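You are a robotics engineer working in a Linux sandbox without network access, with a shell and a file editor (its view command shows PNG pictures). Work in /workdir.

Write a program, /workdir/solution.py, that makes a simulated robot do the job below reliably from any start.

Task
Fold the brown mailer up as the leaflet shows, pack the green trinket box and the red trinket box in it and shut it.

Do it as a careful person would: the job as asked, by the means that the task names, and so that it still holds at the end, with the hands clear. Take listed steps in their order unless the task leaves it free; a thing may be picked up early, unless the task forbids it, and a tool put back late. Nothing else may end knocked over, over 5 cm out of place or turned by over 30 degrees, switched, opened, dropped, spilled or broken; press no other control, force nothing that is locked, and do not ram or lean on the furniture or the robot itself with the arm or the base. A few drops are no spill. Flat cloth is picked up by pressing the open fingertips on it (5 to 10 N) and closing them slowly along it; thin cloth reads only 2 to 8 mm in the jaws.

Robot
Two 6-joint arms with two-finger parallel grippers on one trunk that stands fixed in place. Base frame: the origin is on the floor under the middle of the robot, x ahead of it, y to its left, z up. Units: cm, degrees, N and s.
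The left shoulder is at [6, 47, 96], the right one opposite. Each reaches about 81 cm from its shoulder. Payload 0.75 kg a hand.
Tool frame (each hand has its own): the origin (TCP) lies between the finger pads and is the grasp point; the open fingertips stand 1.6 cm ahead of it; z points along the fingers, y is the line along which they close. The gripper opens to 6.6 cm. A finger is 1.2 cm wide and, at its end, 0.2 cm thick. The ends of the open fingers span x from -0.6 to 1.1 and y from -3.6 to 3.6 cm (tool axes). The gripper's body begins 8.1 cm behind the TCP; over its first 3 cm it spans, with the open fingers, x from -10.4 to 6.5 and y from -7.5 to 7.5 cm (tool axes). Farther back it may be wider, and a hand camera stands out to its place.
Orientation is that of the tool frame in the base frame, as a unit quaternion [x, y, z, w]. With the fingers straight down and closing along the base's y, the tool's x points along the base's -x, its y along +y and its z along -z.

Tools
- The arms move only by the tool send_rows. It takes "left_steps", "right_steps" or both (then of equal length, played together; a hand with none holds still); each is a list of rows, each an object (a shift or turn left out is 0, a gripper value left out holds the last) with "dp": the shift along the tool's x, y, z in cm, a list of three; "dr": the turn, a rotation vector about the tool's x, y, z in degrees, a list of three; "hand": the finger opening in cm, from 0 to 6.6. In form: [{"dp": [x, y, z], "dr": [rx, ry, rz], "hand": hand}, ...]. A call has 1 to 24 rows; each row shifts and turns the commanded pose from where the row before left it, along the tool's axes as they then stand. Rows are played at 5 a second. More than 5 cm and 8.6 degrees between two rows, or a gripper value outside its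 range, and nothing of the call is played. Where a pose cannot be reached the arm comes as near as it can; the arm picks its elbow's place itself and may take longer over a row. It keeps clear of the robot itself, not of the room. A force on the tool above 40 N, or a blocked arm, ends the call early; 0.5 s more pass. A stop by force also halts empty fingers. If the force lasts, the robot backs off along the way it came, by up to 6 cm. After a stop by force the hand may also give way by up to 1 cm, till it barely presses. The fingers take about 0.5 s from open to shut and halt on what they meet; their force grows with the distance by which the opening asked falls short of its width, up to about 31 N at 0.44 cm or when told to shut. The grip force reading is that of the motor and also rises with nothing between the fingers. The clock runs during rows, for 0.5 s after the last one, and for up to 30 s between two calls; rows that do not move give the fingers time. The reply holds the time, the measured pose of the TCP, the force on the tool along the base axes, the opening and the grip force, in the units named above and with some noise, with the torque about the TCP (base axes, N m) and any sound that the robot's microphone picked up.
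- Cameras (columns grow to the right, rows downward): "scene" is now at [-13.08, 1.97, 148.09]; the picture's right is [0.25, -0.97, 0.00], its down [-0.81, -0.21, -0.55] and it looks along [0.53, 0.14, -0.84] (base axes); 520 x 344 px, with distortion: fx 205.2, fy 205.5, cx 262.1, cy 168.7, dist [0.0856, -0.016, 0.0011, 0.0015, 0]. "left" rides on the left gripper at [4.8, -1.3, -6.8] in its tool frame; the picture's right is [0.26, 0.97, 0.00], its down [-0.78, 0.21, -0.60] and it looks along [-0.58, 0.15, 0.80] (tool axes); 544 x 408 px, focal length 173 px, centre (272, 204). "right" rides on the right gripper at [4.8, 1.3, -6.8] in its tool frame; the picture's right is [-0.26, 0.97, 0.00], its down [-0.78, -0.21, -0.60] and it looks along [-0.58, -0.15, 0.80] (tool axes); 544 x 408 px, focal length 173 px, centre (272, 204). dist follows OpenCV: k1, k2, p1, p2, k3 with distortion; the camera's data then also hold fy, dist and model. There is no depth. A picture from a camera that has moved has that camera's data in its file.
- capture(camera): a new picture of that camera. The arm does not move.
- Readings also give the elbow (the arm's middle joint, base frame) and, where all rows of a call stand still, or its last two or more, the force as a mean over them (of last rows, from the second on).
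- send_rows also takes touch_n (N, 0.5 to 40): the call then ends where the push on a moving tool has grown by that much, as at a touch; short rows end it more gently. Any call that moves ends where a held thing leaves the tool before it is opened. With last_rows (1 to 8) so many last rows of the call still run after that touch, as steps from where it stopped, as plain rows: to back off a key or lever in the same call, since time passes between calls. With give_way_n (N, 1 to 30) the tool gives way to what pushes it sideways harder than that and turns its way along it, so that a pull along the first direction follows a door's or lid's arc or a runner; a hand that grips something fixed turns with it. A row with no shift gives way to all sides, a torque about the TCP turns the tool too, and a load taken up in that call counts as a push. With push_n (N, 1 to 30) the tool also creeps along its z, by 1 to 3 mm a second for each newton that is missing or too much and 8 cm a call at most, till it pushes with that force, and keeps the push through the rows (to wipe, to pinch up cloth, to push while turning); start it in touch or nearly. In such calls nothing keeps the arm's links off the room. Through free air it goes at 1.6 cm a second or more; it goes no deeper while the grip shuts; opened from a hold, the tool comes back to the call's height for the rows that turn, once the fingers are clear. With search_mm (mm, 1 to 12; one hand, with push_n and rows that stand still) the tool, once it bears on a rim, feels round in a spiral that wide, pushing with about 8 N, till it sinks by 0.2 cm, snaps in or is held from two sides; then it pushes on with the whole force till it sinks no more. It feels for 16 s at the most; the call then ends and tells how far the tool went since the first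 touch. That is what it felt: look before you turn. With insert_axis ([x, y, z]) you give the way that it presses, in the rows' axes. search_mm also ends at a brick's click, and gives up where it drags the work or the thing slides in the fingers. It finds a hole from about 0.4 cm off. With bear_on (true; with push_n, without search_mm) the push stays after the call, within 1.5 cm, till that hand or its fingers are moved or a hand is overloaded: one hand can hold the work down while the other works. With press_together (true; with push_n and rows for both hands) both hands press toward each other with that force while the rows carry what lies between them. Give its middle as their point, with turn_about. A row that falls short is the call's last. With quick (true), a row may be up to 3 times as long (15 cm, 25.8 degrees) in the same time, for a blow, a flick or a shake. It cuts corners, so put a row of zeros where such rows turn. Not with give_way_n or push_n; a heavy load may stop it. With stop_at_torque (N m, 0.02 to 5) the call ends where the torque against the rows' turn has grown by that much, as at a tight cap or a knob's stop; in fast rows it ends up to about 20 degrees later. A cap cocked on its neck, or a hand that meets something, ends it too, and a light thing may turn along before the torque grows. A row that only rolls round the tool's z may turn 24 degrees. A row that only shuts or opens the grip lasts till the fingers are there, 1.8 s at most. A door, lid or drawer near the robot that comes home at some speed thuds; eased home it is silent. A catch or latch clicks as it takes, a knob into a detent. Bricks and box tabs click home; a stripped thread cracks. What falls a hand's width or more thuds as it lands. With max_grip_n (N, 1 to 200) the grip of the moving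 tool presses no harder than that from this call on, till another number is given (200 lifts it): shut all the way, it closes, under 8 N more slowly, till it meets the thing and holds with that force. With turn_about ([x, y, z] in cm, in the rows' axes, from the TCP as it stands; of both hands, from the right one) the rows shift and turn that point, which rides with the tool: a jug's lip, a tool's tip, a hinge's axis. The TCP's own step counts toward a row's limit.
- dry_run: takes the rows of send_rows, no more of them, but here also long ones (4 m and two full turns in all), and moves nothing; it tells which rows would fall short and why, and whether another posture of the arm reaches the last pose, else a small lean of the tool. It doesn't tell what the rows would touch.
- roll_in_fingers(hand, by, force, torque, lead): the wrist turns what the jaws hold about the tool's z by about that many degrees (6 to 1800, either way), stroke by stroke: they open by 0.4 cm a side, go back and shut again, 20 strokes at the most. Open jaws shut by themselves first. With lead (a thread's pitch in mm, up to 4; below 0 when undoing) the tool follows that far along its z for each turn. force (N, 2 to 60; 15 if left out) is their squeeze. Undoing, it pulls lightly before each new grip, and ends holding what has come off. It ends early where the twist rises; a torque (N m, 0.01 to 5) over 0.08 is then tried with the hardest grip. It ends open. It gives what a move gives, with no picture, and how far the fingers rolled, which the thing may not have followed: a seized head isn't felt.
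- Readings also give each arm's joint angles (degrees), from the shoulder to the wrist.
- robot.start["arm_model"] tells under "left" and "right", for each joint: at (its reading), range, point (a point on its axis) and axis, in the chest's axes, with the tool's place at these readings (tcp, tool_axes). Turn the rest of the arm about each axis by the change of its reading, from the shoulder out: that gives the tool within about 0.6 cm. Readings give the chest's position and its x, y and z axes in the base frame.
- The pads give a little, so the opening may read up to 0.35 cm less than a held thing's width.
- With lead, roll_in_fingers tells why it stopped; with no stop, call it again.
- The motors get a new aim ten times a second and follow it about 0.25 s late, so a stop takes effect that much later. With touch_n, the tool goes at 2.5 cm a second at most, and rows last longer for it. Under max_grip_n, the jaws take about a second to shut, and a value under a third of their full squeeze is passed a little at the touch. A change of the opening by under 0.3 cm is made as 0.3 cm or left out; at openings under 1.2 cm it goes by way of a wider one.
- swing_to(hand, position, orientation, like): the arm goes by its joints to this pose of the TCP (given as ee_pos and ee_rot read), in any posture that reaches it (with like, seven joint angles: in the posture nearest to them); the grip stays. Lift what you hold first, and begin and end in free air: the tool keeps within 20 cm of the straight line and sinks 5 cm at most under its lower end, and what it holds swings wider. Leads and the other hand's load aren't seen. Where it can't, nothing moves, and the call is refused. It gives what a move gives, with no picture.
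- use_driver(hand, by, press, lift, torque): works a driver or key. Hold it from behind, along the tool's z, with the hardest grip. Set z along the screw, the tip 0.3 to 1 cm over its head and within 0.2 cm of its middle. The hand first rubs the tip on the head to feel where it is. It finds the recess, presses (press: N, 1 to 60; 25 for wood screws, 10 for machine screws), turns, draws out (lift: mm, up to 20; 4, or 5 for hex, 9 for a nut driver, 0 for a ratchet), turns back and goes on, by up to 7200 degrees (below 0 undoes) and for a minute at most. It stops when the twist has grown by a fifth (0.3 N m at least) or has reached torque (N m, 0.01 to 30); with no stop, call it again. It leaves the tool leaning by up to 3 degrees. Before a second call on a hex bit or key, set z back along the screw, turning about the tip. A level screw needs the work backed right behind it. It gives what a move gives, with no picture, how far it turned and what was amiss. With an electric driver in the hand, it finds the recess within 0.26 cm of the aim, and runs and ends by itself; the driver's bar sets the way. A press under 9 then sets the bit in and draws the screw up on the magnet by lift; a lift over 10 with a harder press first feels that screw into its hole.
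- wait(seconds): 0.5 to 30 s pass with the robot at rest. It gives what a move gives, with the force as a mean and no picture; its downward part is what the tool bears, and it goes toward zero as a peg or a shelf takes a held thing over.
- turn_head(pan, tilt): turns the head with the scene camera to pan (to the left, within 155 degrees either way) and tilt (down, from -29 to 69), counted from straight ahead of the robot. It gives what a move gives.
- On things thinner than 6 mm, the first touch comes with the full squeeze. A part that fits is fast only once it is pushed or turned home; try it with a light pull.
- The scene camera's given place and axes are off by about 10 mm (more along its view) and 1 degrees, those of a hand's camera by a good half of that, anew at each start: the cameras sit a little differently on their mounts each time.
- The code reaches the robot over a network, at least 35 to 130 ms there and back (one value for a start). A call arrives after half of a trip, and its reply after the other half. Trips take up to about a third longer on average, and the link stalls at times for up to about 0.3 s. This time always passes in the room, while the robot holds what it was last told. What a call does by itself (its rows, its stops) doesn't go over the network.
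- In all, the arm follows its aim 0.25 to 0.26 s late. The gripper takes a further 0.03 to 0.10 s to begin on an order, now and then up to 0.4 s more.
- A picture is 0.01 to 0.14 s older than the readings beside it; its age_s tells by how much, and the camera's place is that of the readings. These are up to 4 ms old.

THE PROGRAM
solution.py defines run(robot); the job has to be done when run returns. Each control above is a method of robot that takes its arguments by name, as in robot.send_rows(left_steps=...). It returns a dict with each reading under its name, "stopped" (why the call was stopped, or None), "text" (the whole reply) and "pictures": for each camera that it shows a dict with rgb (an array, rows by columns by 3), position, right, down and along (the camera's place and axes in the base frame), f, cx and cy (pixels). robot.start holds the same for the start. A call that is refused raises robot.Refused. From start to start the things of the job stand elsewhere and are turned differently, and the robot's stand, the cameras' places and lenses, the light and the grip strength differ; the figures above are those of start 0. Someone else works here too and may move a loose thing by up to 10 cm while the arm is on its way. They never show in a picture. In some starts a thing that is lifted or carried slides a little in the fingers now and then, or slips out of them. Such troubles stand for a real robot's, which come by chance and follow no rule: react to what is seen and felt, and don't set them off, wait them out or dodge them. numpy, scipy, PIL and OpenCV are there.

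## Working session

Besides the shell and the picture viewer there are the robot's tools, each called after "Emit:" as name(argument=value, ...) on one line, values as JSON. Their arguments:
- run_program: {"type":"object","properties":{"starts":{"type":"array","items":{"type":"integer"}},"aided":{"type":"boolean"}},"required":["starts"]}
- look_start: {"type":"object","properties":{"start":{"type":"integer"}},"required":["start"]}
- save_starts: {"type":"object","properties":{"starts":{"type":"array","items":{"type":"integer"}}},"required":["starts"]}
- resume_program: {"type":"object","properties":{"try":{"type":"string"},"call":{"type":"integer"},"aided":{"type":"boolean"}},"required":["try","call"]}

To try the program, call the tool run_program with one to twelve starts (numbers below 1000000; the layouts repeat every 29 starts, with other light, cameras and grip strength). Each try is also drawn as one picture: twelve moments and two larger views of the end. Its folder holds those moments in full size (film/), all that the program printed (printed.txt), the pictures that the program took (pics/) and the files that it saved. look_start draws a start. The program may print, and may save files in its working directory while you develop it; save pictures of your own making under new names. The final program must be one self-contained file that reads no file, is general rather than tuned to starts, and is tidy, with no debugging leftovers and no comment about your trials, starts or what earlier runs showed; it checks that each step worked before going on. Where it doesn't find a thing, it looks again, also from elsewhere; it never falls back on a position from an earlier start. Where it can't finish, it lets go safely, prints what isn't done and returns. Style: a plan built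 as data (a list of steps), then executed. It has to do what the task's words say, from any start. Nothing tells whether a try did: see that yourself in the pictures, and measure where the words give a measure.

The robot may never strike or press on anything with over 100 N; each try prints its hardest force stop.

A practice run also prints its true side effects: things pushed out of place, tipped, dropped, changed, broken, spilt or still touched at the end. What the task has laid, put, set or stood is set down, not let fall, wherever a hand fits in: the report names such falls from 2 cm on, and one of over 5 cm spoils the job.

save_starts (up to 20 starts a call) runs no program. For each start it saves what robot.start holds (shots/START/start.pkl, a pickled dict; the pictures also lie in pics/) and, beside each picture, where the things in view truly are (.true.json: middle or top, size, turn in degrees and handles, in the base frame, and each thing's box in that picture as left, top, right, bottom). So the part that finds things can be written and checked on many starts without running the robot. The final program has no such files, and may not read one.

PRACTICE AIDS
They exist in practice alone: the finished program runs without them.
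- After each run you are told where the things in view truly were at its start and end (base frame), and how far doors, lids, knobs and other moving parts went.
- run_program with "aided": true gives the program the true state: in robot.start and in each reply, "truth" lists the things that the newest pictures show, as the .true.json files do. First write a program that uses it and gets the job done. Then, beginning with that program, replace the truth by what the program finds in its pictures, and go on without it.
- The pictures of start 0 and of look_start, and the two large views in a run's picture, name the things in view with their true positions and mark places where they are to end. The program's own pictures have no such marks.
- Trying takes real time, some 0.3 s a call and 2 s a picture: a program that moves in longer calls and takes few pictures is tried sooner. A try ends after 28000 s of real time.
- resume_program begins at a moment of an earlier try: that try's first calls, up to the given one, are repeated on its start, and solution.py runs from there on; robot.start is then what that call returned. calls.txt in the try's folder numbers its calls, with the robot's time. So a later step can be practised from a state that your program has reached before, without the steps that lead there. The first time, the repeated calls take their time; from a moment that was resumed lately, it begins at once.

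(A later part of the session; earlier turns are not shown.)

```bash
cd /workdir && cat v2/lid.py && cat v2/shift.py
```

```text
def wing_options(rig, m, wing):
    shapes = [m.copy(**{wing: t}) for t in angles_to(m[wing], 172, 18)]
    turns = [(lean / 100, lambda R, shape, lean=lean: rot(lean * ramp(shape[wing], 0, 170) * np.cross(shape.axes(wing)[:, 2], UP)) @ R) for lean in (18, 32)]
    return round_options(rig, m, wing, (hand_of(wing) * 10.6, 18.9), shapes, turns, (0, 14, 28, 42))
def lid_holds(a, m, cloud, spots):
    """The jaws reach over the tuck flap, take the upright lid and press it down."""
    def make(x, R):
        p = m.at('L', x, 20.6)
        return [Mark(p - 7.5 * R[:, 2], R, 2.6, m, alone=True), Mark(p, R, 2.6, m, ('L', 'T'), alone=True), Mark(p, R, 0.3, cloud, ('L', 'T'))]
    for (cost, x), side, flip in itertools.product(spots, (0, 15, -15, 28, -28, 40, -40), (1, -1)):
        yield option(cost + (side / 40) ** 2, a, make, x, m.axes('L') @ rot([0, 0, side]) @ frame([0, -1, 0], y=[0, 0, flip]))
def plan_wing(rig, w, wing):
    spots = [(0.08 * x, -hand_of(wing) * x) for x in (0, 2, 4)]
    return choose_pair(rig, w, wing_options(rig, w.m, wing), lambda a, stroke: lid_holds(a, w.m, joined([k.m for k in stroke.marks]), spots))
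def fold_wing(rig, w, stroke, wing): push_round(rig, w, stroke, wing, lambda m: wing_options(rig, m, wing), 12)

def flap_options(rig, m, shapes, load, opening):
    """The jaws take the tuck flap and lead it through these shapes. load(number of the shape, grip point, point on the crease) is how they bear on it."""
    def make(x, side, flip):
        marks = []
        for i, shape in enumerate(shapes):
            R = shape.axes('T') @ rot([0, 0, side]) @ frame([0, -1, 0], y=[0, 0, flip]); p = shape.at('T', x, 23.9)
            marks.append(Mark(p, R, 0.3, shape, ('T',), load(i, p, shape.at('T', x, 21.91))))
        first, last = marks[0], marks[-1]
        return [Mark(first.p - 5 * first.R[:, 2], first.R, opening, m), Mark(first.p, first.R, opening, m, ('T',)), *marks, Mark(last.p - 5 * last.R[:, 2], last.R, 2.6, last.m)]
    return [option(0.1 * abs(x) + (side / 50) ** 2, a, make, x, side, flip)
            for a, x, side, flip in itertools.product(rig.arms, (0, 3, -3), (0, 10, -10, 20, -20, 35, -35, 50, -50, 60, -60, 75, -75), (1, -1))]
TUCK_BEND = (0, 0), (5, 11), (8, 24), (8, 39), (8, 54), (8, 69), (8, 82), (6, 62), (3, 42)
def plan_tuck(rig, w):
    """The jaws bend the tuck flap of the upright lid forward, and bear down so that the box stays."""
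    m = w.m; shapes = [m.copy(L=max(lid, m['L']), T=max(flap, m['T'])) for lid, flap in TUCK_BEND]
    def load(i, p, crease):
        shape, rest = shapes[i], m if i < 7 else m.copy(T=38); lid, flap = (moment(n, shape[n], rest[n]) for n in 'LT')
        _, y, z = (crease - shape.at('L', 0, 10.94)) @ m.R; down = 8 * ramp(shape['L'], 60, 5); force = m.R @ [0, (flap - lid - down * y) / z, -down]
        return wrench(force, moment=(flap - np.cross(p - crease, force) @ m.R[:, 0]) * m.R[:, 0])
    return choose(w, flap_options(rig, m, shapes, load, 2.6))
def fold_tuck(rig, w, stroke):
    a = stroke.arm; begin(rig, w, stroke); take(rig, a, stroke.marks[1]); trace(rig, a, 'grip', True)
    follow(rig, a, gripping(stroke.marks[2:-1]), 0); release(rig, a, 2.6, 5.5)
def opening_options(rig, m):
    flattest = max(m['T'] - 25, min(m['T'], 75 - m['L']))
    if m['L'] > 14: angles = [(lid, min(m['T'], flattest + m['L'] - lid)) for lid in (*np.linspace(m['L'], -12, math.ceil(m['L'] / 10) + 2), 2)]
    else: angles = [(m['L'], m['T']), *((-4, flap) for flap in angles_to(m['T'], 94, 13)), (-2, 70), (2, 47)]
    shapes = [m.copy(L=lid, T=flap) for lid, flap in angles]
    def load(i, p, crease):
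        shape = shapes[i]; lid, flap = moment('L', m['L'] - shape['L'], 0), moment('T', shape['T'], m['T'])
        return wrench(-shape.axes('L')[:, 2] * (lid + flap) / 10.97, crease - p, flap * m.R[:, 0]) * (i < len(shapes) - 1)
    return flap_options(rig, m, shapes, load, 2.6 + (m['T'] - flattest) / 10)
def plan_open(rig, w):
    """While the other hand holds the box down, the jaws take the tuck flap. They draw a lid that has missed the box upright again, or else bend the flap further."""
    return choose_pair(rig, w, opening_options(rig, w.m), box_holds(w.m))
def open_lid(rig, w, stroke):
    a, b = stroke.arm, stroke.hold.arm; hold_down(rig, w, stroke.hold, 14); marks = beside(rig, w, stroke, lambda m: opening_options(rig, m))
    take(rig, a, marks[1]); follow(rig, a, gripping(marks[2:-1]), 2, holder=b); release(rig, a, 2.6, 5.5); let_go(rig, stroke.hold)

SPAN = 3.2
BENDING = (8, 46), (12, 56), (14, 68), (15, 80), (15, 92), (15, 103)
LOWERING = (17, 114), (27, 114), (37, 114), (46, 114), (54, 114), (61, 114), (67, 114), (72, 113)
PRESSING = (72, 102, 26, 4.6), (73, 100, 12, 5.6), (75, 98, 0, 6.2), (83, 94, 0, 6.2), (91, 89, 0, 6.2)
def fingertip_mark(shape, panel, y, R, opening, finger, force):
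    return Mark(bearing(shape, panel, 0, y, R, opening, finger), R, opening, shape, ('L', 'T', 'F'), wrench(force, R[:, 1] * finger * opening / 2))
def squeezing_mark(shape, attitude):
    """The jaws hold the corner between the lid and its tuck flap, and bear straight down on it."""
    flap, lid = shape.at('T', 0, 21.91 + SPAN, -THICK / 2), shape.at('L', 0, 21.91 - SPAN, -THICK / 2); middle = (flap + lid) / 2
    tilt = shape.R @ rot([shape['L'] + shape['T'] / 2 - 90, 0, 0]); down = min(6.0, 23 / ((shape.at('L', 0, 10.94) - middle) @ shape.R[:, 1]))
    return Mark(middle - lowest(attitude, 0) * tilt[:, 2], tilt @ attitude, np.linalg.norm(flap - lid) - 0.3, shape, ('L', 'T', 'F'), -down * UP)
def plan_lid(rig, w):
    """The open jaws straddle the tuck flap's crease. The front finger bends the flap under, and the jaws carry it down inside the front wall.
    Then the rear finger presses the lid home."""
    m = w.m; bending = [m] + [m.copy(L=max(lid, m['L'] + lid / 4), T=flap) for lid, flap in BENDING if flap > m['T'] + 4]; lowest_lid = bending[-1]['L'] + 2
    lowering = [m.copy(L=max(lid, lowest_lid), T=flap) for lid, flap in LOWERING]
    def make(side, flip, first):
        attitude = rot([0, side, 0]) @ frame(-UP, y=[0, flip, 0]); tilted = lambda tilt: m.R @ rot([tilt, 0, 0]) @ attitude
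        marks = [fingertip_mark(shape, 'T', 21.91 + SPAN, tilted(max(first, shape['L'] - 30)), 4.6, -flip, bending_force(m, shape, 'LT', shape.at('T', 0, 21.91 + SPAN), softness=0.05)) for shape in bending]
        marks += [squeezing_mark(shape, attitude) for shape in lowering]
        marks += [fingertip_mark(m.copy(L=lid, T=flap), 'L', 21.91 - SPAN, tilted(tilt), opening, flip, -4 * UP) for lid, flap, tilt, opening in PRESSING]
        start, R = marks[0].p + m.axes('T') @ [0, 0, -0.8], marks[0].R
        return [Mark(start - 3 * R[:, 2], R, 4.6, m), Mark(start, R, 4.6, m, ('T',)), *marks]
    return choose(w, [option((side / 40) ** 2 + (first + 15) / 20, a, make, side, flip, first)
                      for a, side, flip, first in itertools.product(rig.arms, (0, 10, -10, 20, -20, 30, -30, 40, -40), (1, -1), (-15, -8))])
def check_corner(rig, w, mark, marks):
    """See that the jaws hold the corner as at this mark. Fit the marks that are left to where the box lies now, and tighten them if the flap is bent too little."""
    before = w.m; w.m = before.copy(L=mark.m['L'], T=mark.m['T']); glance(rig, w, L=6, T=12); turn = w.m.R @ before.R.T; log('    seen L %.0f T %.0f' % (w.m['L'], w.m['T']))
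    if w.m['T'] < 92: raise Slipped('the tuck flap has left the jaws')
    for k in marks: k.p, k.R = w.m.pos + turn @ (k.p - before.pos), turn @ k.R
    for k in marks[:-len(PRESSING)]: k.opening -= 0.047 * max(0, 115 - w.m['T'])
def feel_lid(w, stroke):
    """Note whether the fingers that press on the lid are level with the box's top."""
    w.lid_down = abs(stroke.arm.pose()[0][2] - stroke.marks[-1].p[2]) < 0.6
def shut_lid(rig, w, stroke):
    a, marks = stroke.arm, stroke.marks; gripped, last = len(marks) - len(LOWERING) - len(PRESSING), marks[-1]
    begin(rig, w, stroke); rig.move(a, [marks[1]], speed=1.5); rig.settle(a); follow(rig, a, marks[2:gripped + 1], 1.5, max_grip_n=200)
    for first, end in ((gripped + 1, gripped + 4), (gripped + 4, len(marks))):
        check_corner(rig, w, marks[first - 1], marks[first:]); follow(rig, a, marks[first:end], 2.0, slack=1.4)
    rig.move(a, [pushing(last, 3 * last.load)], speed=0.4); trace(rig, a, 'press', True); feel_lid(w, stroke); withdraw(rig, a, 4 * UP)
def plan_press(rig, w):
    m, shut = w.m, w.m.copy(L=91, T=89)
    def make(R):
        return [Mark(bearing(m, 'L', 0, 19, R) + 3 * UP, R, 0, m), Mark(bearing(shut, 'L', 0, 19, R), R, 0, shut, ('L', 'T'))]
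    efforts = [(lean, a, R, reach_cost(a, m.at('L', 0, 19), R)) for a in rig.arms for lean, R in attitudes((0, 14), 90)]
    return choose(w, [option(lean / 20, a, make, R, counted=effort) for lean, a, R, effort in efforts if effort < 3])
def press_lid(rig, w, stroke):
    """The shut fingers press the lid down near its front edge."""
    hold_down(rig, w, stroke, 10); trace(rig, stroke.arm, 'pressed', True); feel_lid(w, stroke); let_go(rig, stroke)

def edge_room(w, m):
    """How much farther the mailer's floor may go toward the table's edge."""
    point, normal = w.edge; return ((rectangle(m.pos, m.yaw, 8.3, 5.6) - point) @ normal).min() + 1.5
def clearance(w, m):
    """How far the mailer is from the other things and from the table's edge. Once its walls stand, it also leaves the board's own place free."""
    X = cloud_of(m)[0]; boxes = [box for name, box in w.things.items() if name != 'platform' and name not in w.packed]
    if w.board_home and all(rolled_in(m, side) for side in 'lr'): boxes.append((*w.board_home[:2], BOARD - [1.5, 1.5, 0]))
    return min(edge_room(w, m), *(box_gap((X - centre) @ axes, half).min() for centre, axes, half in boxes))
def slide_path(w, goal):
    """Places from the mailer's own to the goal (x, y, yaw) that are clear of other things, or None."""
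    m = w.m; start = np.r_[m.pos[:2], m.yaw]; first = clearance(w, m)
    for bulge in sorted(itertools.product((0, -3, 3, -6), (0, -3, 3, 6), (0, -15, 15)), key=lambda b: np.linalg.norm(b * np.array([1, 1, 0.25]))):
        length = np.linalg.norm((abs(goal - start) + 2 * np.abs(bulge)) * [1, 1, 0.25]); steps = np.linspace(0, 1, math.ceil(length / 2.2) + 1)
        path = [m.placed(*(start + (goal - start) * t + 4 * t * (1 - t) * np.array(bulge))) for t in steps]
        if all(clearance(w, place) > min(0.9, first - 0.3 + t * length / 8) for place, t in zip(path[1:], steps[1:])): return path
    return None

DRAG_SPOTS = {'left': ((-5, 0), (-5, 8.3), (-11, 0), (0, 15), (-5, -8.3), (-5, 18)), 'right': ((6, -3), (11, 0), (10.5, -8.2), (16.5, -2), (5, -8.5), (6, 8.3))}
def drag_options(a, path):
    """The fingertips bear on the flat blank, or on the top of a finished side wall."""
    side = a.h[0]; walled = rolled_in(path[0], side); touch = [n for n in NAMES if n[0] == side and n[1] != 'w'] if walled else (*NAMES, 'table')
    spots = [(hand_of(side) * 8.05, y, 5.55) for y in (0, -2, -3.5)] if walled else [(x, y, THICK / 2) for x, y in DRAG_SPOTS[a.h]]
    def make(spot, axes):
        marks = [Mark(place.at('floor', *spot) - lowest(axes(place), 0) * UP, axes(place), 0, place, touch) for place in path]
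        return [Mark(marks[0].p + 3 * UP, marks[0].R, 0, path[0])] + marks
    for spot, (lean, R) in itertools.product(spots, attitudes((0, 14, 28), 180) if walled else attitudes((0, 14, 28, 40), 90)):
        axes = lambda place, R=R: place.R @ R if walled else R
        effort = max(reach_cost(a, place.at('floor', *spot), axes(place)) for place in (path[0], path[-1]))
        if effort < 3: yield option((lean / 35) ** 2 + 0.05 * max(0, 12 - math.hypot(*spot)), a, make, spot, axes, counted=effort)
def drag(rig, w, path):
    """A fingertip of each hand presses on the mailer and slides it."""
    stroke = choose_pair(rig, w, drag_options(rig.right, path), lambda a, stroke: drag_options(a, path), in_step=True); describe(w, stroke); pair = stroke, stroke.hold; force, level = 8.0, {}
    for own in pair:
        a, k = own.arm, own.marks[1]; (begin if own is stroke else approach)(rig, w, own)
        rig.move(a, [(k.p + 0.7 * UP, k.R)], speed=1.0); rig.move(a, [(k.p, k.R, None, -5 * UP)], speed=0.4); bear_down(rig, a, force); level[a] = a.pose()[0][2] + 0.05
    for i in range(2, len(stroke.marks)):
        plans = {}
        for own in pair:
            a, k = own.arm, own.marks[i]; a.planted = False; step = k.p - own.marks[i - 1].p
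            plans[a] = rig.rows(a, [(np.r_[k.p[:2], min(a.pose()[0][2], level[a])], k.R, None, force * (0.5 * step / max(np.linalg.norm(step), 0.5) - UP))], 0.7)
        n = max(map(len, plans.values())); rig.play({a: stretched(rows, n) for a, rows in plans.items()}); trace(rig, rig.left, 'drag'); trace(rig, rig.right, 'drag', True)
    for own in pair: withdraw(rig, own.arm, 4 * UP)
def carry(rig, w, path):
    """One hand takes the mailer by its front wall and slides it."""
    def make(x, side, flip):
        marks = [Mark(place.at('F', x, -9.0), place.axes('F') @ rot([0, 0, side]) @ frame([0, 1, 0], y=[0, 0, flip]), 3.0, place, ('F',)) for place in path]
        first, last = marks[0], marks[-1]
        return [Mark(first.p - 4.5 * first.R[:, 2], first.R, 3.0, path[0]), *marks, Mark(last.p - 4.5 * last.R[:, 2], last.R, 3.0, path[-1])]
    spots = (-2.4, 2.4) if any(rolled_in(w.m, side) for side in 'lr') else (-2.4, 2.4, -5, 5)
    stroke = choose(w, [option(abs(x) / 10 + (side / 30) ** 2, a, make, x, side, flip) for a, x, side, flip in itertools.product(rig.arms, spots, (0, 20, -20, 35, -35), (1, -1))])
    a, marks = stroke.arm, stroke.marks; describe(w, stroke); begin(rig, w, stroke); take(rig, a, marks[1]); trace(rig, a, 'grip')
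    rig.move(a, [(k.p + 0.15 * UP, k.R) for k in marks[2:-1]], speed=1.2, turn=3); rig.move(a, [(marks[-2].p, marks[-2].R)]); rig.settle(a, 0.2, 2); trace(rig, a, 'carried', True); release(rig, a, 3.0, 5)
def slide(rig, w, path):
    """Slide the mailer along the path, as far as the hands get in one go. Returns whether they find room for it."""
    means = (carry, drag) if all(rolled_in(w.m, side) for side in 'lr') else (carry,) if w.m['F'] > 55 else (drag,)
    for part, by in itertools.product((path, path[:len(path) // 2 + 1], path[:3]), means):
        with contextlib.suppress(NoRoom):
            by(rig, w, part); w.m, w.things = part[-1], w.having(part[-1]).things; return True
    return False

HOMES = {'blank': (40, 10, -75), 'walls': (36.5, 2, -86), 'box': (37, 2, -86), 'lid': (36, 3, -80)}
PLACES = np.array(list(itertools.product(np.arange(28.5, 45, 1.5), np.arange(-2.5, 23, 1.5), np.arange(-104, -34, 6))))
def remoteness(place, other): return np.linalg.norm((np.asarray(place) - other) * [1.2, 1, 0.2], axis=-1)
def shapes_before(m, steps):
    """The mailer's shape as each of the steps will find it."""
    return list(itertools.accumulate(steps[:-1], lambda shape, step: shape.copy(**step.result), initial=m))
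def hardship(rig, w, steps, m):
    """How hard the steps are with the mailer lying so: the worst cost, and much more for each one from the first that can't be done."""
    worst = 0.0
    for i, (step, shape) in enumerate(zip(steps, shapes_before(m, steps))):
        try: worst = max(worst, step.plan(rig, w.having(shape), *step.subject).cost) if step.plan else worst
        except NoRoom: return worst + 20 * (len(steps) - i)
    return worst
def better_place(rig, w, steps):
    """The way to a place where the hands can do these steps, or None if the mailer may as well stay."""
    lowest_shape = w.m.copy(B=17) if 17 < w.m['B'] < 60 else w.m; here = np.r_[w.m.pos[:2], w.m.yaw]
    best, path, tried = hardship(rig, w, steps, w.m) - 0.5 + 10 * (clearance(w, lowest_shape) < 0.3), None, [here]; log('  here %.1f' % best)
    for place in PLACES[np.argsort(remoteness(PLACES, HOMES[steps[0].stage]) + 0.1 * remoteness(PLACES, here))]:
        if best < 4.2 + 0.35 * len(tried) or len(tried) > 12: break
        if remoteness(tried, place).min() < 2.2 or clearance(w, lowest_shape.placed(*place)) < 1.2: continue
        way = slide_path(w, place); tried.append(place); cost = hardship(rig, w, steps, way[-1]) if way else np.inf; log('  place', fmt(place), '%.1f' % cost)
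        if cost < best: best, path = cost, way
    return path
```

```bash
cd /workdir && cat v2/hold.py && cat v2/board.py && cat v2/scene.py && cat v2/track.py
```

```text
CREASE = {'F': 16.1, 'B': 16.1, 'L': 14.4, 'T': 13.4, 'e': 4.8, 'o': 11.3, 't': 10.7, 'i': 10.7, 'w': 10.1}
def hand_of(name): return -1 if name[0] == 'l' else 1
def springs_to(angle): return max(0.0, 0.58 * (angle - 13))
def moment(name, angle, rest):
    """What it takes (N cm) to bend a crease to that angle from where it rests."""
    peak = 15 + max(rest, 0) / 0.58
    return CREASE[name[-1]] * (1.4 + 0.002 * angle) * min(1.0, max(0.0, angle - rest) / (peak - rest))
def bending_force(m, shape, names, point, helped=0.0, softness=1.0):
    """The force at a point that holds these creases of the mailer in that shape."""
    _, _, axes, pivots = shape.frames(); levers = np.array([np.cross(axes[IDX[n]], point - pivots[IDX[n]]) for n in names])
    need = np.array([moment(n, shape[n], m[n]) for n in names]) - helped
    return np.linalg.solve(levers.T @ levers + softness * np.eye(3), levers.T @ need)
def lowest(R, opening):
    """The height of the fingers' lowest point, from between the fingertips."""
    return (finger_points(opening) @ R[2]).min()
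def bearing(shape, panel, x, y, R, opening=0.0, finger=0):
    """Where the hand is when a finger bears on the panel's outer face at (x, y)."""
    A, t = (v[IDX[panel]] for v in shape.frames()[:2]); p = A @ [x, y, 0] + t - R[:, 1] * finger * opening / 2
    P = finger_points(round(opening, 1)); P = (p + P[P[:, 1] * finger >= 0] @ R.T - t) @ A
    u = np.clip((P[:, :2] + [21, 13]) * 20, 0, 839).astype(int); on = LABELS[u[:, 1], u[:, 0]] == IDX[panel]
    return p - A[:, 2] * (P[on, 2].max(initial=0) + THICK / 2)
def option(cost, a, make, *values, counted=0.0): return cost + counted, a, functools.partial(make, *values), counted

def finger_holds(a, m, cloud, spots):
    """The shut fingers bear on the floor, or on the top of a finished side wall. spots: (cost, x, y)."""
    def make(p, R, touch):
        p = p - lowest(R, 0) * UP
        return [Mark(p + 2.5 * UP - 0.5 * R[:, 2], R, 0, m, alone=True), Mark(p, R, 0, cloud, touch)]
    for cost, x, y in spots:
        on_wall = abs(x) > 7.5; p = m.at('floor', x, y, 5.55 if on_wall else THICK / 2)
        touch = [n for n in NAMES if n[0] == 'lr'[x > 0] and n[1] != 'w'] if on_wall else ('floor', 'B', 'table')
        for lean, R in attitudes((0, 14, 28), 180) if on_wall else attitudes((0, 14, 28, 42), 45):
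            R = m.R @ R; effort = reach_cost(a, p, R)
            if effort < 3: yield option(cost + (lean / (30 if on_wall else 34)) ** 2, a, make, p, R, touch, counted=effort)
def wall_holds(a, m, cloud, spots):
    """The jaws take the front wall from above and press it down. spots: (cost, x)."""
    upright = m.copy(F=max(m['F'], 87))
    def make(x, R):
        p = m.at('F', x, -9.0)
        return [Mark(p - 4 * R[:, 2], R, 2.6, m, alone=True), Mark(p, R, 2.6, m, ('F',), alone=True), Mark(upright.at('F', x, -9.0), R, 0.3, cloud, ('F',))]
    for (cost, x), side, out, flip in itertools.product(spots, (0, 15, -15, 30, -30, 42, -42), (-2, 3), (1, -1)):
        yield option(cost + (side / 33) ** 2 + (out + 2) / 10, a, make, x, m.R @ rot([out, 0, 0]) @ rot([0, side, 0]) @ frame(-UP, y=[0, flip, 0]))
def holds(m, floor=(), wall=()):
    def options(a, stroke):
        cloud = joined([k.m for k in stroke.marks]); return [*finger_holds(a, m, cloud, floor), *wall_holds(a, m, cloud, wall)]
    return options
def box_holds(m):
    """The holds on a box whose walls all stand."""
    return holds(m, [(0.1 * abs(y + 3), x, y) for x in (-8.05, 8.05) for y in (-3, -4.5, 0)], [(0.3, x) for x in (-4.5, -2.4, 2.4, 4.5)])

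def stand_by(rig, w, a, margin=1.5):
    p = np.array([30, 3 - 39 * SIGN[a.h], 105.0]); travel(rig, w, a, a.solve(p, stance(a.h, p, 5, 0, 0)), margin=margin)
def stance(h, p, lean, swing, spin):
    """Tool axes at p: leaning away from the shoulder, swung to the left of that, and spun about the fingers."""
    d = np.asarray(p) - SH[h]
    return Rz(math.degrees(math.atan2(d[1], d[0]))) @ rot([swing, -lean, 0]) @ np.diag([-1.0, 1, -1]) @ Rz(spin)
def approach(rig, w, stroke):
    """Bring the hand to the start of its stroke."""
    a = stroke.arm; w.tried.append((a.h, stroke.marks[-1].R)); travel(rig, w, a, stroke.postures[0].q, stroke.marks[0].opening); rig.settle(a, 0.15)
def begin(rig, w, stroke):
    """Take the other arm away if it is in the way, go to the start and see that the mailer hasn't moved meanwhile."""
    b = rig.other(stroke.arm)
    if Posture(b, b.q, b.opening).apart(sweep(stroke.postures)) < 2.5: stand_by(rig, w, b)
    approach(rig, w, stroke); check_still(rig, w)
def bear_down(rig, a, force):
    load = force
    for _ in range(3):
        rig.press(a, -load * UP)
        if abs(a.force[2] - force) < 3: break
        load = min(force + 10, load + 0.8 * (force - a.force[2]))
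def take(rig, a, mark):
    """Go in with open jaws and shut them."""
    rig.move(a, [mark], speed=1.2); rig.settle(a); rig.grip(a, 0, max_grip_n=200); a.gripping = True
def hold_down(rig, w, hold, force):
    a, last = hold.arm, hold.marks[-1]; begin(rig, w, hold)
    if len(hold.marks) == 2: rig.move(a, [(last.p + 0.7 * UP, last.R)], speed=0.8)
    else: take(rig, a, hold.marks[1])
    rig.move(a, [(last.p, last.R, None, -6 * UP)], speed=0.4); bear_down(rig, a, force); trace(rig, a, 'hold')
def withdraw(rig, a, *shifts):
    """Stop pushing, then shift the hand."""
    p, R = a.pose(); a.goal = a.q.copy(); rig.move(a, [(p + shift, R) for shift in (0, *shifts)], speed=1.5)
def release(rig, a, opening, distance):
    """Stop pushing, open the jaws where they are and draw them back."""
    a.goal, a.gripping = a.q.copy(), False; rig.move(a, [a.pose()]); rig.grip(a, opening); withdraw(rig, a, -distance * a.pose()[1][:, 2])
def let_go(rig, hold):
    if len(hold.marks) == 2: withdraw(rig, hold.arm, 3 * UP)
    else: release(rig, hold.arm, 2.6, np.linalg.norm(hold.marks[0].p - hold.marks[1].p) + 0.5)
def beside(rig, w, stroke, options):
    """With the mailer held: see where it lies now, fit the stroke to that and go to its start."""
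    glance(rig, w); stroke = choose_beside(rig, w, stroke.arm, options(w.m)); describe(w, stroke); approach(rig, w, stroke)
    return stroke.marks

def between(a, marks):
    """Steps through the marks, with the jaws moving a little at a time."""
    steps = []
    for k in marks:
        p, R, opening, load = steps[-1] if steps else (*a.pose(a.goal), a.opening, wrench(a.load)); turn = rv(k.R @ R.T)
        n = 0 if k.opening is None else math.ceil(abs(k.opening - opening) / 0.6 - 0.3)
        steps += [(p + (k.p - p) * t, rot(turn * t) @ R, opening + (k.opening - opening) * t, load + (wrench(k.load) - load) * t) for t in np.arange(1, n) / max(n, 1)]
        steps.append((k.p, k.R, k.opening, wrench(k.load)))
    return steps
def braced(b, load):
    """A row in which the holding arm leans against the other one's push."""
    return b.goal, None, np.r_[-BRACE * load[:2], b.load[2]]
def stretched(rows, n): return [rows[((i + 1) * len(rows) - 1) // n] for i in range(n)]
def pushing(mark, load): return Mark(mark.p, mark.R, mark.opening, mark.m, load=load)
def gripping(marks): return [Mark(k.p, k.R, None, k.m, load=k.load) for k in marks]
def follow(rig, a, marks, most, extra=(0, 0, 0), holder=None, holder_marks=None, slack=3.5, **options):
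    """Go through the marks; where the hand lags, it pushes harder, by up to most newtons. Returns that extra force."""
    a.planted = False
    for i, k in enumerate(marks):
        plans = {a: rig.rows(a, between(a, [pushing(k, wrench(k.load) + wrench(extra))]), 0.8)}
        if holder_marks: plans[holder] = stretched(rig.rows(holder, [holder_marks[i]], 0.3), len(plans[a]))
        elif holder: plans[holder] = [braced(holder, load) for _, _, load in plans[a]]
        rig.play(plans, **options); trace(rig, a, 'f x[%s]' % fmt(np.array(extra) @ WORLD[0].m.R, 0), k is marks[-1]); lag = k.p - a.pose()[0]
        if np.linalg.norm(lag) > slack or (k.opening and a.opening > k.opening + 0.3 and a.squeeze > 14): raise Trouble('the %s hand is held up' % a.h)
        J = jacobian(a.h, a.q)[:3] * 180 / math.pi; soft = J @ (J.T / np.degrees(STIFF)[:, None]) / 100
        extra = extra + 0.6 * np.linalg.solve(soft + 0.05 * np.eye(3), lag); extra *= min(1, most / (np.linalg.norm(extra) + 1e-9))
    return extra
def ease_back(rig, a, marks, holder):
    """Go back through the marks with a fading push, so that the flap doesn't snap."""
    rows = rig.rows(a, between(a, [pushing(k, k.load * ramp(-i, 1 - len(marks), 1)) for i, k in enumerate(marks[::-1])]), 1.5)
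    rig.play({a: rows, holder: [braced(holder, load) for _, _, load in rows]})

PARKING = np.array([51.5, -21.5])
SHIFTS = np.array(list(itertools.product(np.arange(-30, 31.0), np.arange(-36, 25.0), [0])))
def riders(w, name):
    """What goes along when a thing is slid: the board with all that stands on it, or a trinket box alone."""
    carried = ['board'] + [colour for colour in COLOURS if ground_under(w, w.things[colour][0]) > TABLE_Z + 0.5]
    return carried if name in carried else [name]
def berth(w, names, shift):
    """How far these things keep from the mailer and from the other loose things while they are slid."""
    grid = np.array(list(itertools.product(np.linspace(-1, 1, 5), np.linspace(-1, 1, 5), [-0.8])))
    X = np.vstack([cloud_of(w.m)[0]] + [centre + grid * half @ axes.T for name, (centre, axes, half) in w.things.items() if name in ('board', *COLOURS) and name not in names])
    return min(box_gap((X - centre - t * shift) @ axes * [1, 1, 0.5], half).min() for centre, axes, half in map(w.things.get, names) for t in np.linspace(0, 1, 7))
def way_to_park(w, names):
    """The shift that brings the trinket boxes nearest to where they are easy to grasp, and leaves them well on the table."""
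    point, normal = w.edge; least = min(1.0, berth(w, names, np.zeros(3)) - 0.2)
    inside = np.min([(w.things[name][0] + SHIFTS - point) @ normal - (5 if name == 'board' else 3.5) for name in names], 0)
    off = np.max([np.linalg.norm((w.things[name][0] + SHIFTS)[:, :2] - PARKING, axis=1) for name in names[1:] or names], 0)
    shifts = SHIFTS[np.argsort(off + 0.15 * np.linalg.norm(SHIFTS, axis=1) + 100 * (inside < 0))[:200]]
    return next((shift for shift in shifts if berth(w, names, shift) > least), np.zeros(3))
def slide_options(rig, w, names, shift, turn):
    """Fingers that lean the way they go would dig in, so they may do so only a little. Where both tips can bear, they stand apart to steer the thing."""
    pivot = w.things[names[0]][0]; steps = np.linspace(0, 1, math.ceil(np.linalg.norm(shift) / 4) + 1)
    leans = [(lean, R, 2.0 * (abs(R[2, 1]) < 0.01)) for lean, R in attitudes((0, 15, 28, 38, 46), 30) if lean < 30 or R[:, 2] @ unit(shift) < 0.1]
    def make(spot, R, opening):
        marks = [Mark(pivot + t * shift + Rz(t * turn) @ (spot - pivot) - lowest(R, opening) * UP, Rz(t * turn) @ R, opening, w.m) for t in steps]
        return [Mark(marks[0].p + 3 * UP, R, opening, w.m), *marks]
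    for a, (centre, _, half), share, (lean, R, opening) in itertools.product(rig.arms, map(w.things.get, names[1:] or names), (0, 0.5), leans):
        spot = centre + half[2] * UP + share * min(half[:2]) * unit((SH[a.h] - centre) * [1, 1, 0])
        effort = max(reach_cost(a, spot, R), reach_cost(a, spot + shift, Rz(turn) @ R)); aside = abs(np.cross(spot - pivot, unit(shift))[2])
        if effort < 4: yield option((lean / 35) ** 2 + 1.2 * share + aside / 8 + 0.8 * (opening == 0), a, make, spot, R, opening, counted=effort)
def slide_things(rig, w, names, shift, turn=0.0):
    """The shut fingers press on the top of one of these things and slide them, as far as the hand gets in one go."""
    bare = w.having(w.m); bare.things = {name: box for name, box in w.things.items() if name not in names}
    for share in (1, 0.7, 0.4):
        for stroke in strokes(bare, slide_options(rig, w, names, share * shift, share * turn)):
            a, (first, *rest) = stroke.arm, stroke.marks[1:]; describe(w, stroke); begin(rig, w, stroke)
            rig.move(a, [(first.p + 0.7 * UP, first.R)], speed=1.0); rig.settle(a); rig.move(a, [(first.p, first.R, None, -5.5 * UP)], speed=0.4); trace(rig, a, 'on', True)
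            if abs(a.pose()[0][2] - first.p[2]) > 0.6: raise Moved('the fingers did not land on it')
            rig.move(a, [(k.p, k.R, None, 2.2 * unit(shift) - 5.5 * UP) for k in rest], speed=0.8, turn=3); trace(rig, a, 'drawn', True); withdraw(rig, a, 4 * UP)
            for name in names:
                centre, axes, half = w.things[name]; w.things[name] = centre + share * shift, Rz(share * turn) @ axes, half
            return
    raise NoRoom('the hands cannot slide the ' + names[0])
def park(rig, w, stroke):
    """Slide the board to where it is out of the mailer's way and the trinket boxes are within easy reach."""
    w.board_home = w.board_home or w.things['board']; names = riders(w, 'board'); shift = way_to_park(w, names); log('    park', fmt(shift))
    try:
        if np.linalg.norm(shift) > 2.5: slide_things(rig, w, names, shift)
    except Trouble as trouble: log('  TROUBLE', trouble); recover(rig, w)
    for name in COLOURS: see_trinket(rig, w, name)
    w.parked = np.linalg.norm(way_to_park(w, riders(w, 'board'))) <= 2.5
def board_astray(w):
    """The shift and the turn that would take the board back to where it was."""
    (centre, axes, _), (home, home_axes, _) = w.things['board'], w.board_home
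    return (home - centre) * [1, 1, 0], (yaw_of(home_axes @ axes.T) + 45) % 90 - 45
def board_is_back(w):
    if not w.board_home: return True
    shift, turn = board_astray(w); return np.linalg.norm(shift) < 3.2 and abs(turn) < 22
def see_board(rig, w):
    """Find the board from close by. If it isn't there, look all round with the head's camera."""
    near = w.things['board'][0]
    for _ in range(3):
        if spot_board(w, look_down_on(rig, w, near), near, 7): return
        for a in rig.arms: stand_by(rig, w, a)
        near = find_board(head_view(rig), w.m, w.things['board'][0], 28)[1]
    raise Trouble('the board is nowhere to be seen')
def put_back(rig, w, stroke):
    """Slide the board back, keeping it off the mailer."""
    see_board(rig, w); shift, turn = board_astray(w); names = riders(w, 'board'); log('    astray', fmt(shift), turn)
    if board_is_back(w): return
    shift = max(shift + SHIFTS[np.linalg.norm(SHIFTS, axis=1) < 2.3], key=lambda other: min(berth(w, names, other), 1.2) - 0.2 * np.linalg.norm(other - shift))
    try: slide_things(rig, w, names, shift, turn)
    except Trouble as trouble: log('  TROUBLE', trouble); recover(rig, w)
    see_board(rig, w); log('    astray', *board_astray(w))

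def from_above(v, image, centre, yaw, half, cell=0.5, height=TABLE_Z):
    """The image laid out on a level plane, and the place of each of its cells."""
    u = np.arange(-half, half + 0.01, cell); X = np.r_[centre[:2], height] + np.dstack([*np.meshgrid(u, u), 0 * np.add.outer(u, u)]) @ Rz(yaw).T
    uv = v.project(X); seen = v.inside(uv, 0) & ((X - v.eye) @ v.axes[:, 2] > 1)
    return sample(image.astype(np.float32), uv) * (seen[..., None] if image.ndim == 3 else seen), X
def draw(polygons, shape):
    mask = np.zeros(shape, np.uint8)
    for P in polygons: cv2.fillPoly(mask, [np.round(np.clip(P, -4000, 4000) * 8).astype(np.int32)], 1, shift=3)
    return mask
def corners(m):
    """The outline of each panel."""
    R, t = m.frames()[:2]; return [np.c_[PANELS[n][3], np.zeros(len(PANELS[n][3]))] @ R[k].T + t[k] for k, n in enumerate(NAMES)]
def search(views, centre, reach, size, cell, yaws, rate):
    """The place near centre, on its level, and the yaw at which a pattern fits best: (score, place, yaw). views: [(view, images)].

    rate(yaw, shadow, mean) gives a view's score at every place. shadow(polygons) is the mask that its camera casts from
    them on that level; mean(k, mask) is the mean of its image k under that."""
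    n = round(size / cell); best = -np.inf, centre, 0
    maps = [[from_above(v, im, centre, 0, (round(reach / cell) + n) * cell, cell, centre[2]) for im in images] for v, images in views]
    def shadow(eye, polygons):
        return draw([(eye + (P - eye) * (centre[2] - eye[2]) / np.minimum(P[:, 2:] - eye[2], -1) - centre)[:, :2] / cell + n for P in polygons], (2 * n + 1,) * 2)
    def mean(own, k, mask): return cv2.matchTemplate(own[k][0], (mask / max(mask.sum(), 1)).astype(np.float32), cv2.TM_CCORR)
    for yaw in yaws:
        score = sum(rate(yaw, functools.partial(shadow, v.eye), functools.partial(mean, own)) for (v, _), own in zip(views, maps)) / len(views)
        i, j = np.unravel_index(score.argmax(), score.shape)
        if score[i, j] > best[0]: best = float(score[i, j]), maps[0][0][1][i + n, j + n], yaw
    return best
def around(mask, cells): return cv2.dilate(mask, cv2.getStructuringElement(cv2.MORPH_ELLIPSE, (2 * cells + 1,) * 2)) - mask
def rectangle(centre, yaw, x, y, y0=0.0, z=0.0): return centre + np.array([[-x, y0 - y, z], [x, y0 - y, z], [x, y0 + y, z], [-x, y0 + y, z]]) @ Rz(yaw).T
def find_mailer(views, m, reach, turns):
    """The mailer, slid and turned so that it covers the card in the pictures, and how well it does."""
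    def rate(turn, shadow, mean):
        inside = shadow(corners(Mailer(m.pos, Rz(turn) @ m.R, m.ang))); return mean(0, inside) - mean(0, around(inside, 3))
    score, pos, turn = search([(v, [v.kind[..., 0] - v.kind[..., 1]]) for v in views], m.pos, reach, 36, 0.5, turns, rate)
    return score, Mailer(pos, Rz(turn) @ m.R, m.ang)
def find_trinket(v, colour, near, reach, yaws=range(0, 180, 9)):
    """A trinket box by its coloured lid with the white ribbon: (score, middle of its top, yaw)."""
    red, yellow, least = v.hue[..., 0], v.hue[..., 1], v.img.min(-1)
    lid = ramp(red, 0.38, 0.56) * ramp(yellow, 0.42, 0.3) if colour == 'red' else ramp(red, -0.12, -0.25) * (0.4 + 0.6 * ramp(yellow, 0.09, 0.15))
    images = [lid * ramp(v.lum, 8, 14) * (1 - v.hidden), 0.5 * np.log(least + 8) + 0.7 * np.log((least + 4) / (v.img.max(-1) + 4)), v.kind[..., 0]]; found = 0, near, 0; x, y = TRINKET[:2]
    for cell, reach, turns in ((0.3, reach, yaws), (0.1, 1.0, range(-8, 9, 2))):
        _, centre, first = found
        def rate(yaw, shadow, mean):
            top, low = rectangle(centre, yaw, x, y), rectangle(centre, yaw, x, y, z=-1.1); stripe = lambda y0, width: shadow([rectangle(centre, yaw, x - 0.3, width, y0)])
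            inside = shadow([top] + [np.array([top[k - 1], top[k], low[k], low[k - 1]]) for k in range(4)]); ribbon = stripe(0, 0.15)
            ridge = mean(1, ribbon) - np.maximum(mean(1, stripe(1.1, 0.2)), mean(1, stripe(-1.1, 0.2)))
            return mean(0, inside * (1 - stripe(0, 0.6))) - 0.8 * mean(0, around(inside, round(0.6 / cell))) + np.tanh(ridge / 0.4) * (1 - mean(2, ribbon) * (colour != 'red'))
        found = search([(v, images)], centre, reach, 7, cell, [first + t for t in turns], rate)
    return found
def find_underside(v, near, reach):
    """A trinket box that lies upside down, by its pale bottom, which stands out on all four sides: (score, middle of that bottom, yaw)."""
    images = [np.log(v.lum + 8) + 1.5 * np.minimum(v.hue[..., 1], 0.45), v.kind[..., 0]]
    def rate(yaw, shadow, mean):
        def step(turn, half, across):
            inner, outer = (mean(0, shadow([rectangle(near, yaw + turn, across - 0.4, 0.15, half + beyond)])) for beyond in (-0.35, 0.35)); return np.tanh((inner - outer) / 0.25)
        steps = [step(turn, *sizes) for turn, sizes in zip((0, 90, 180, 270), ((3.1, 2.1), (2.1, 3.1)) * 2)]
        return (np.min(steps, 0) + np.mean(steps, 0)) * mean(1, shadow([rectangle(near, yaw, 1.9, 2.9)]))
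    return search([(v, images)], near, reach, 5, 0.2, range(0, 180, 5), rate)
def find_board(v, m, near, reach):
    """The pale board that the trinket boxes stand on: (score, middle of its top, yaw)."""
    mailer = draw([v.project(P) for P in corners(m)], v.lum.shape); evidence = (v.kind[..., 0] - v.kind[..., 2]) * (1 - mailer - around(mailer, 2)); centre = np.r_[near[:2], TABLE_Z + 0.6]
    def rate(yaw, shadow, mean):
        inside = shadow([rectangle(centre, yaw, *BOARD[:2])]); return mean(0, around(1 - inside, 3)) - mean(0, around(inside, 3))
    return search([(v, [evidence])], centre, reach, 12, 0.4 if reach > 8 else 0.25, range(0, 180, 4 if reach > 8 else 3), rate)
def find_table_edge(v, near):
    """The table's edge on the robot's side: a point on it and the level normal that leads onto the table."""
    green, X = from_above(v, v.kind[..., 2] * ramp(v.lum, 20, 30), near, 0, 62); solid = cv2.morphologyEx((green > 0.5).astype(np.uint8), cv2.MORPH_OPEN, np.ones((3, 3), np.uint8))
    _, part, stats, _ = cv2.connectedComponentsWithStats(solid); top = X[(stats[part, cv2.CC_STAT_AREA] > 40) & (solid > 0)]
    def side(azimuth):
        normal = Rz(azimuth)[:, 0]; depth = top @ normal; return (depth < depth.min() + 1).sum(), top[depth.argmin()], normal
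    return max(map(side, range(15, 80)), key=lambda s: s[0])[1:]
def find_leaflet(v, near):
    """The leaflet's slanting board as a box, from where its white foot meets the green table."""
    white = ramp(v.lum / v.bright, 0.85, 1.1) * ramp(v.hue[..., 0], -0.2, -0.1) * ramp(v.hue[..., 1], 0.2, 0.12); best = (0, None, None)
    for yaw in range(-85, -5, 2):
        (G, X), (W, _) = (from_above(v, im, near, yaw, 62) for im in (v.kind[..., 2], white))
        edge = np.roll(np.maximum(G, np.roll(G, 2, 0)), 1, 0) * np.roll(W, -1, 0)
        score = cv2.blur(edge, (84, 1)); d = X - np.r_[near[:2], TABLE_Z]; score *= (np.linalg.norm(d, axis=2) < 48) & (d @ Rz(yaw)[:, 1] > 5)
        k = np.unravel_index(score.argmax(), score.shape)
        if score[k] > best[0]: best = score[k], X[k], yaw
    if best[0] < 0.25: return None
    x, back, _ = Rz(best[2]).T; up = back * sind(30) + UP * cosd(30); n = np.cross(x, up)
    return best[1] + up * 16 - n * 8, np.column_stack([x, up, n]), np.array([23.0, 16, 8])

def box_corners(centre, axes, half): return centre + (half * np.array(list(itertools.product((-1, 1), repeat=3)))) @ axes.T
def blank_out(w, v):
    """Take no note of where the view shows a packed trinket box."""
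    boxes = hull_mask(v, [box_corners(centre, axes, half + 0.4) for centre, axes, half in map(w.things.get, w.packed)])
    v.kind[..., 1:] *= 1 - boxes[..., None] * (w.m['L'] < 68)
def weigh_pixels(w, v):
    """What each pixel adds (in square cm) where the model covers it: less if it shows no card, more if it does and the table should lie behind."""
    point, normal = w.edge; angles = np.radians(np.arange(0, 360, 6)); ring = w.m.pos + 34 * np.c_[np.cos(angles), np.sin(angles), 0 * angles]
    ring -= np.minimum((ring - point) @ normal - 1, 0)[:, None] * normal; ahead = v.axes[:, 2]; level = ahead * [1, 1, 0]
    ring -= np.minimum((ring - v.eye) @ ahead - 4, 0)[:, None] * level / max(level @ level, 0.05)
    table = hull_mask(v, [ring]) & ~hull_mask(v, [box_corners(centre, axes, half + 0.8) for name, (centre, axes, half) in w.things.items() if name != 'platform' and name not in w.packed])
    v.worth = (v.kind[..., 0] * table - v.kind[..., 1]) * np.float32((w.m.pos - v.eye) @ ahead / v.f[0]) ** 2
def agreement(m, views):
    """How well the mailer's area and contour match the views."""
    total, polygons = 0.0, corners(m)
    for v in views:
        _, u, n, behind = outline(v, m.frames()); trust = 1.0 if v.arm else 0.4
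        total += trust * 0.7 * cv2.sumElems(v.worth * draw([v.project(P) for P in polygons], v.worth.shape))[0]
        if len(u):
            known = sample(v.kind, u + 2.5 * n)[:, :2].sum(1); known = np.where(behind, known, sample(v.kind, u - 2.5 * n)[:, :2].sum(1) * sample(v.kind, u + 2.5 * n)[:, 1] + sample(v.kind, u + 2.5 * n)[:, 0] * 0.5)
            total += trust * (edge_scores(v, u, n, behind, 2)[0].max(1) - 0.35 * np.minimum(known, 1)).sum()
    return total
RANGES = {'F': (0, 110, 5), 'B': (0, 94, 2), 'L': (0, 98, 2.5), 'T': (0, 125, 6), 'e': (-54, 94, 6), 'w': (-6, 94, 6), 'o': (0, 92, 4), 't': (0, 100, 6), 'i': (0, 180, 6)}
def scan(m, name, views, likely):
    """The mailer with the angle of one crease, or the curl of a side flap, that matches the views best. likely: the angles expected, the likeliest first."""
    if name[-1] == 'o' and len(likely) > 1:
        flap = lambda outer, rolled: levelled(m.copy(**{name: outer, name[0] + 't': rolled, name[0] + 'i': 0}))
        shapes = [flap(90, 180)] + [flap(outer, rolled) for outer in range(0, 73, 9) for rolled in range(0, 45 + 3 * outer // 2, 15)]
    else: shapes = [m.copy(**{name: angle}) for angle in np.arange(*RANGES[name[-1]]) if len(likely) > 1 or abs(angle - m[name]) < 30]
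    if name == 'L' and likely[0] > 68: shapes += [m.copy(L=angle, T=176 - angle) for angle in np.arange(62, 86, 2.5)]
    shapes = [m] + [shape for shape in shapes if corners(shape)[IDX[name]][:, 2].min() > TABLE_Z - 0.3]
    return max(shapes, key=lambda shape: agreement(shape, views) - min(abs(shape[name] - angle) + 8 * i for i, angle in enumerate(likely)) / 6)
def held_fast(m):
    """The creases that keep their angle because a side wall is rolled in, or the lid tucked in."""
    sides = [side for side in 'lr' if m[side + 'o'] > 75]
    return [side + part for side in sides for part in ('o', 't', 'i', 'fe', 'be')] + ['F', 'B'][:len(sides)] + ['lw', 'rw'] * int(m['L'] > 68)
def play_of(m):
    """How far each crease may have gone by itself: one that is still flat hardly moves."""
    return {**{name: 2.5 if m[name] else 0.6 for name in NAMES}, **dict.fromkeys(held_fast(m), 0.01)}
def levelled(m):
    """The mailer standing level, with no crease bent the wrong way, those that are nearly flat quite so, and those that are held fast square."""
    angles = np.clip(m.ang, *np.transpose([(0, 0)] + [RANGES[name[-1]][:2] for name in NAMES[1:]])); m = Mailer(m.pos, Rz(m.yaw), angles * (abs(angles) > 2.5))
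    for side in 'lr':
        rolled = m[side + 't'] + m[side + 'i']; m[side + 't'] = min(0.82 * rolled, 20 + 0.45 * rolled); m[side + 'i'] = rolled - m[side + 't']
    return m.copy(**dict.fromkeys(held_fast(m), 90))
def refit(m, views, doubt):
    """The mailer's place by the panels that have stayed as they were, then the angles of the others, then all together."""
    loose = LINEAGE[:, [IDX[name] for name in doubt if len(doubt[name]) > 1]].any(1)
    for v in views: v.eye, v.axes = v.eye0, v.axes0
    m = fit(m, views, play_of(m), (14, 9, 6, 4), (1.5, 5.0), skip=loose)[0]
    for name in sorted(doubt, key=lambda name: (name[-1] != 'o', IDX[name])):
        if name[-1] == 'o' or name not in held_fast(m): m = scan(m, name, views, doubt[name][::-1] if name[-1] not in 'ti' else (m[name],))
    for ear in ('lfe', 'lbe', 'rfe', 'rbe'):
        if m[ear] > 55 and ear not in (*doubt, *held_fast(m)): m = scan(m, ear, views, (m[ear],))
    spread = {**play_of(m), **{name: 2.0 if name[-1] == 'i' else 6.0 for name in doubt if name not in held_fast(m)}}
    m = levelled(fit(m, views, spread, (5, 3, 3))[0])
    return agreement(m, views), mismatch(m, views) + max(0, 160 - sum(v.support for v in views if v.arm)), m, [(v.eye, v.axes) for v in views]
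def mismatch(m, views):
    """The area (square cm) at which the mailer and the hands' views disagree."""
    wrong = 0.0
    for v in views:
        inside = draw([v.project(P) for P in corners(m)], v.worth.shape); rim = around(inside, 2) | around(1 - inside, 2)
        wrong += float((np.maximum(v.worth * (1 - 2.0 * inside), 0) * (1 - rim)).sum())
    return wrong
def track(w, views, doubt):
    """Fit the mailer to the views; if it doesn't match, search farther and doubt more. Returns whether it matches. doubt: {crease: (angle before, angle expected)}."""
    for v in views: weigh_pixels(w, v)
    found = [refit(w.m, views, doubt)]; unsure = {side + 'o': (50, 90) for side in 'lr' if rolled_in(w.m, side) and not seated(w, side)}
    for start in (w.m, w.m.copy(**{name: angles[0] for name, angles in doubt.items()})):
        if found[-1][1] < 45: break
        m = find_mailer(views, find_mailer(views, start, 14, range(-60, 61, 6))[1], 3, range(-6, 7, 2))[1]
        found.append(refit(m, views, {**{name: (m[name],) for name in NAMES[1:]}, **unsure, **doubt}))
    _, wrong, m, cameras = max(found, key=lambda fitted: fitted[0] - 15 * (fitted is not found[0])); w.m = m if wrong < 110 else w.m.placed(*m.pos[:2], m.yaw)
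    for v, camera in zip(views, cameras): v.eye, v.axes = camera
    if wrong > 25 or len(found) > 1: log('    mis', [int(mismatch(w.m, [v])) for v in views], len(found))
    return wrong < 110
```

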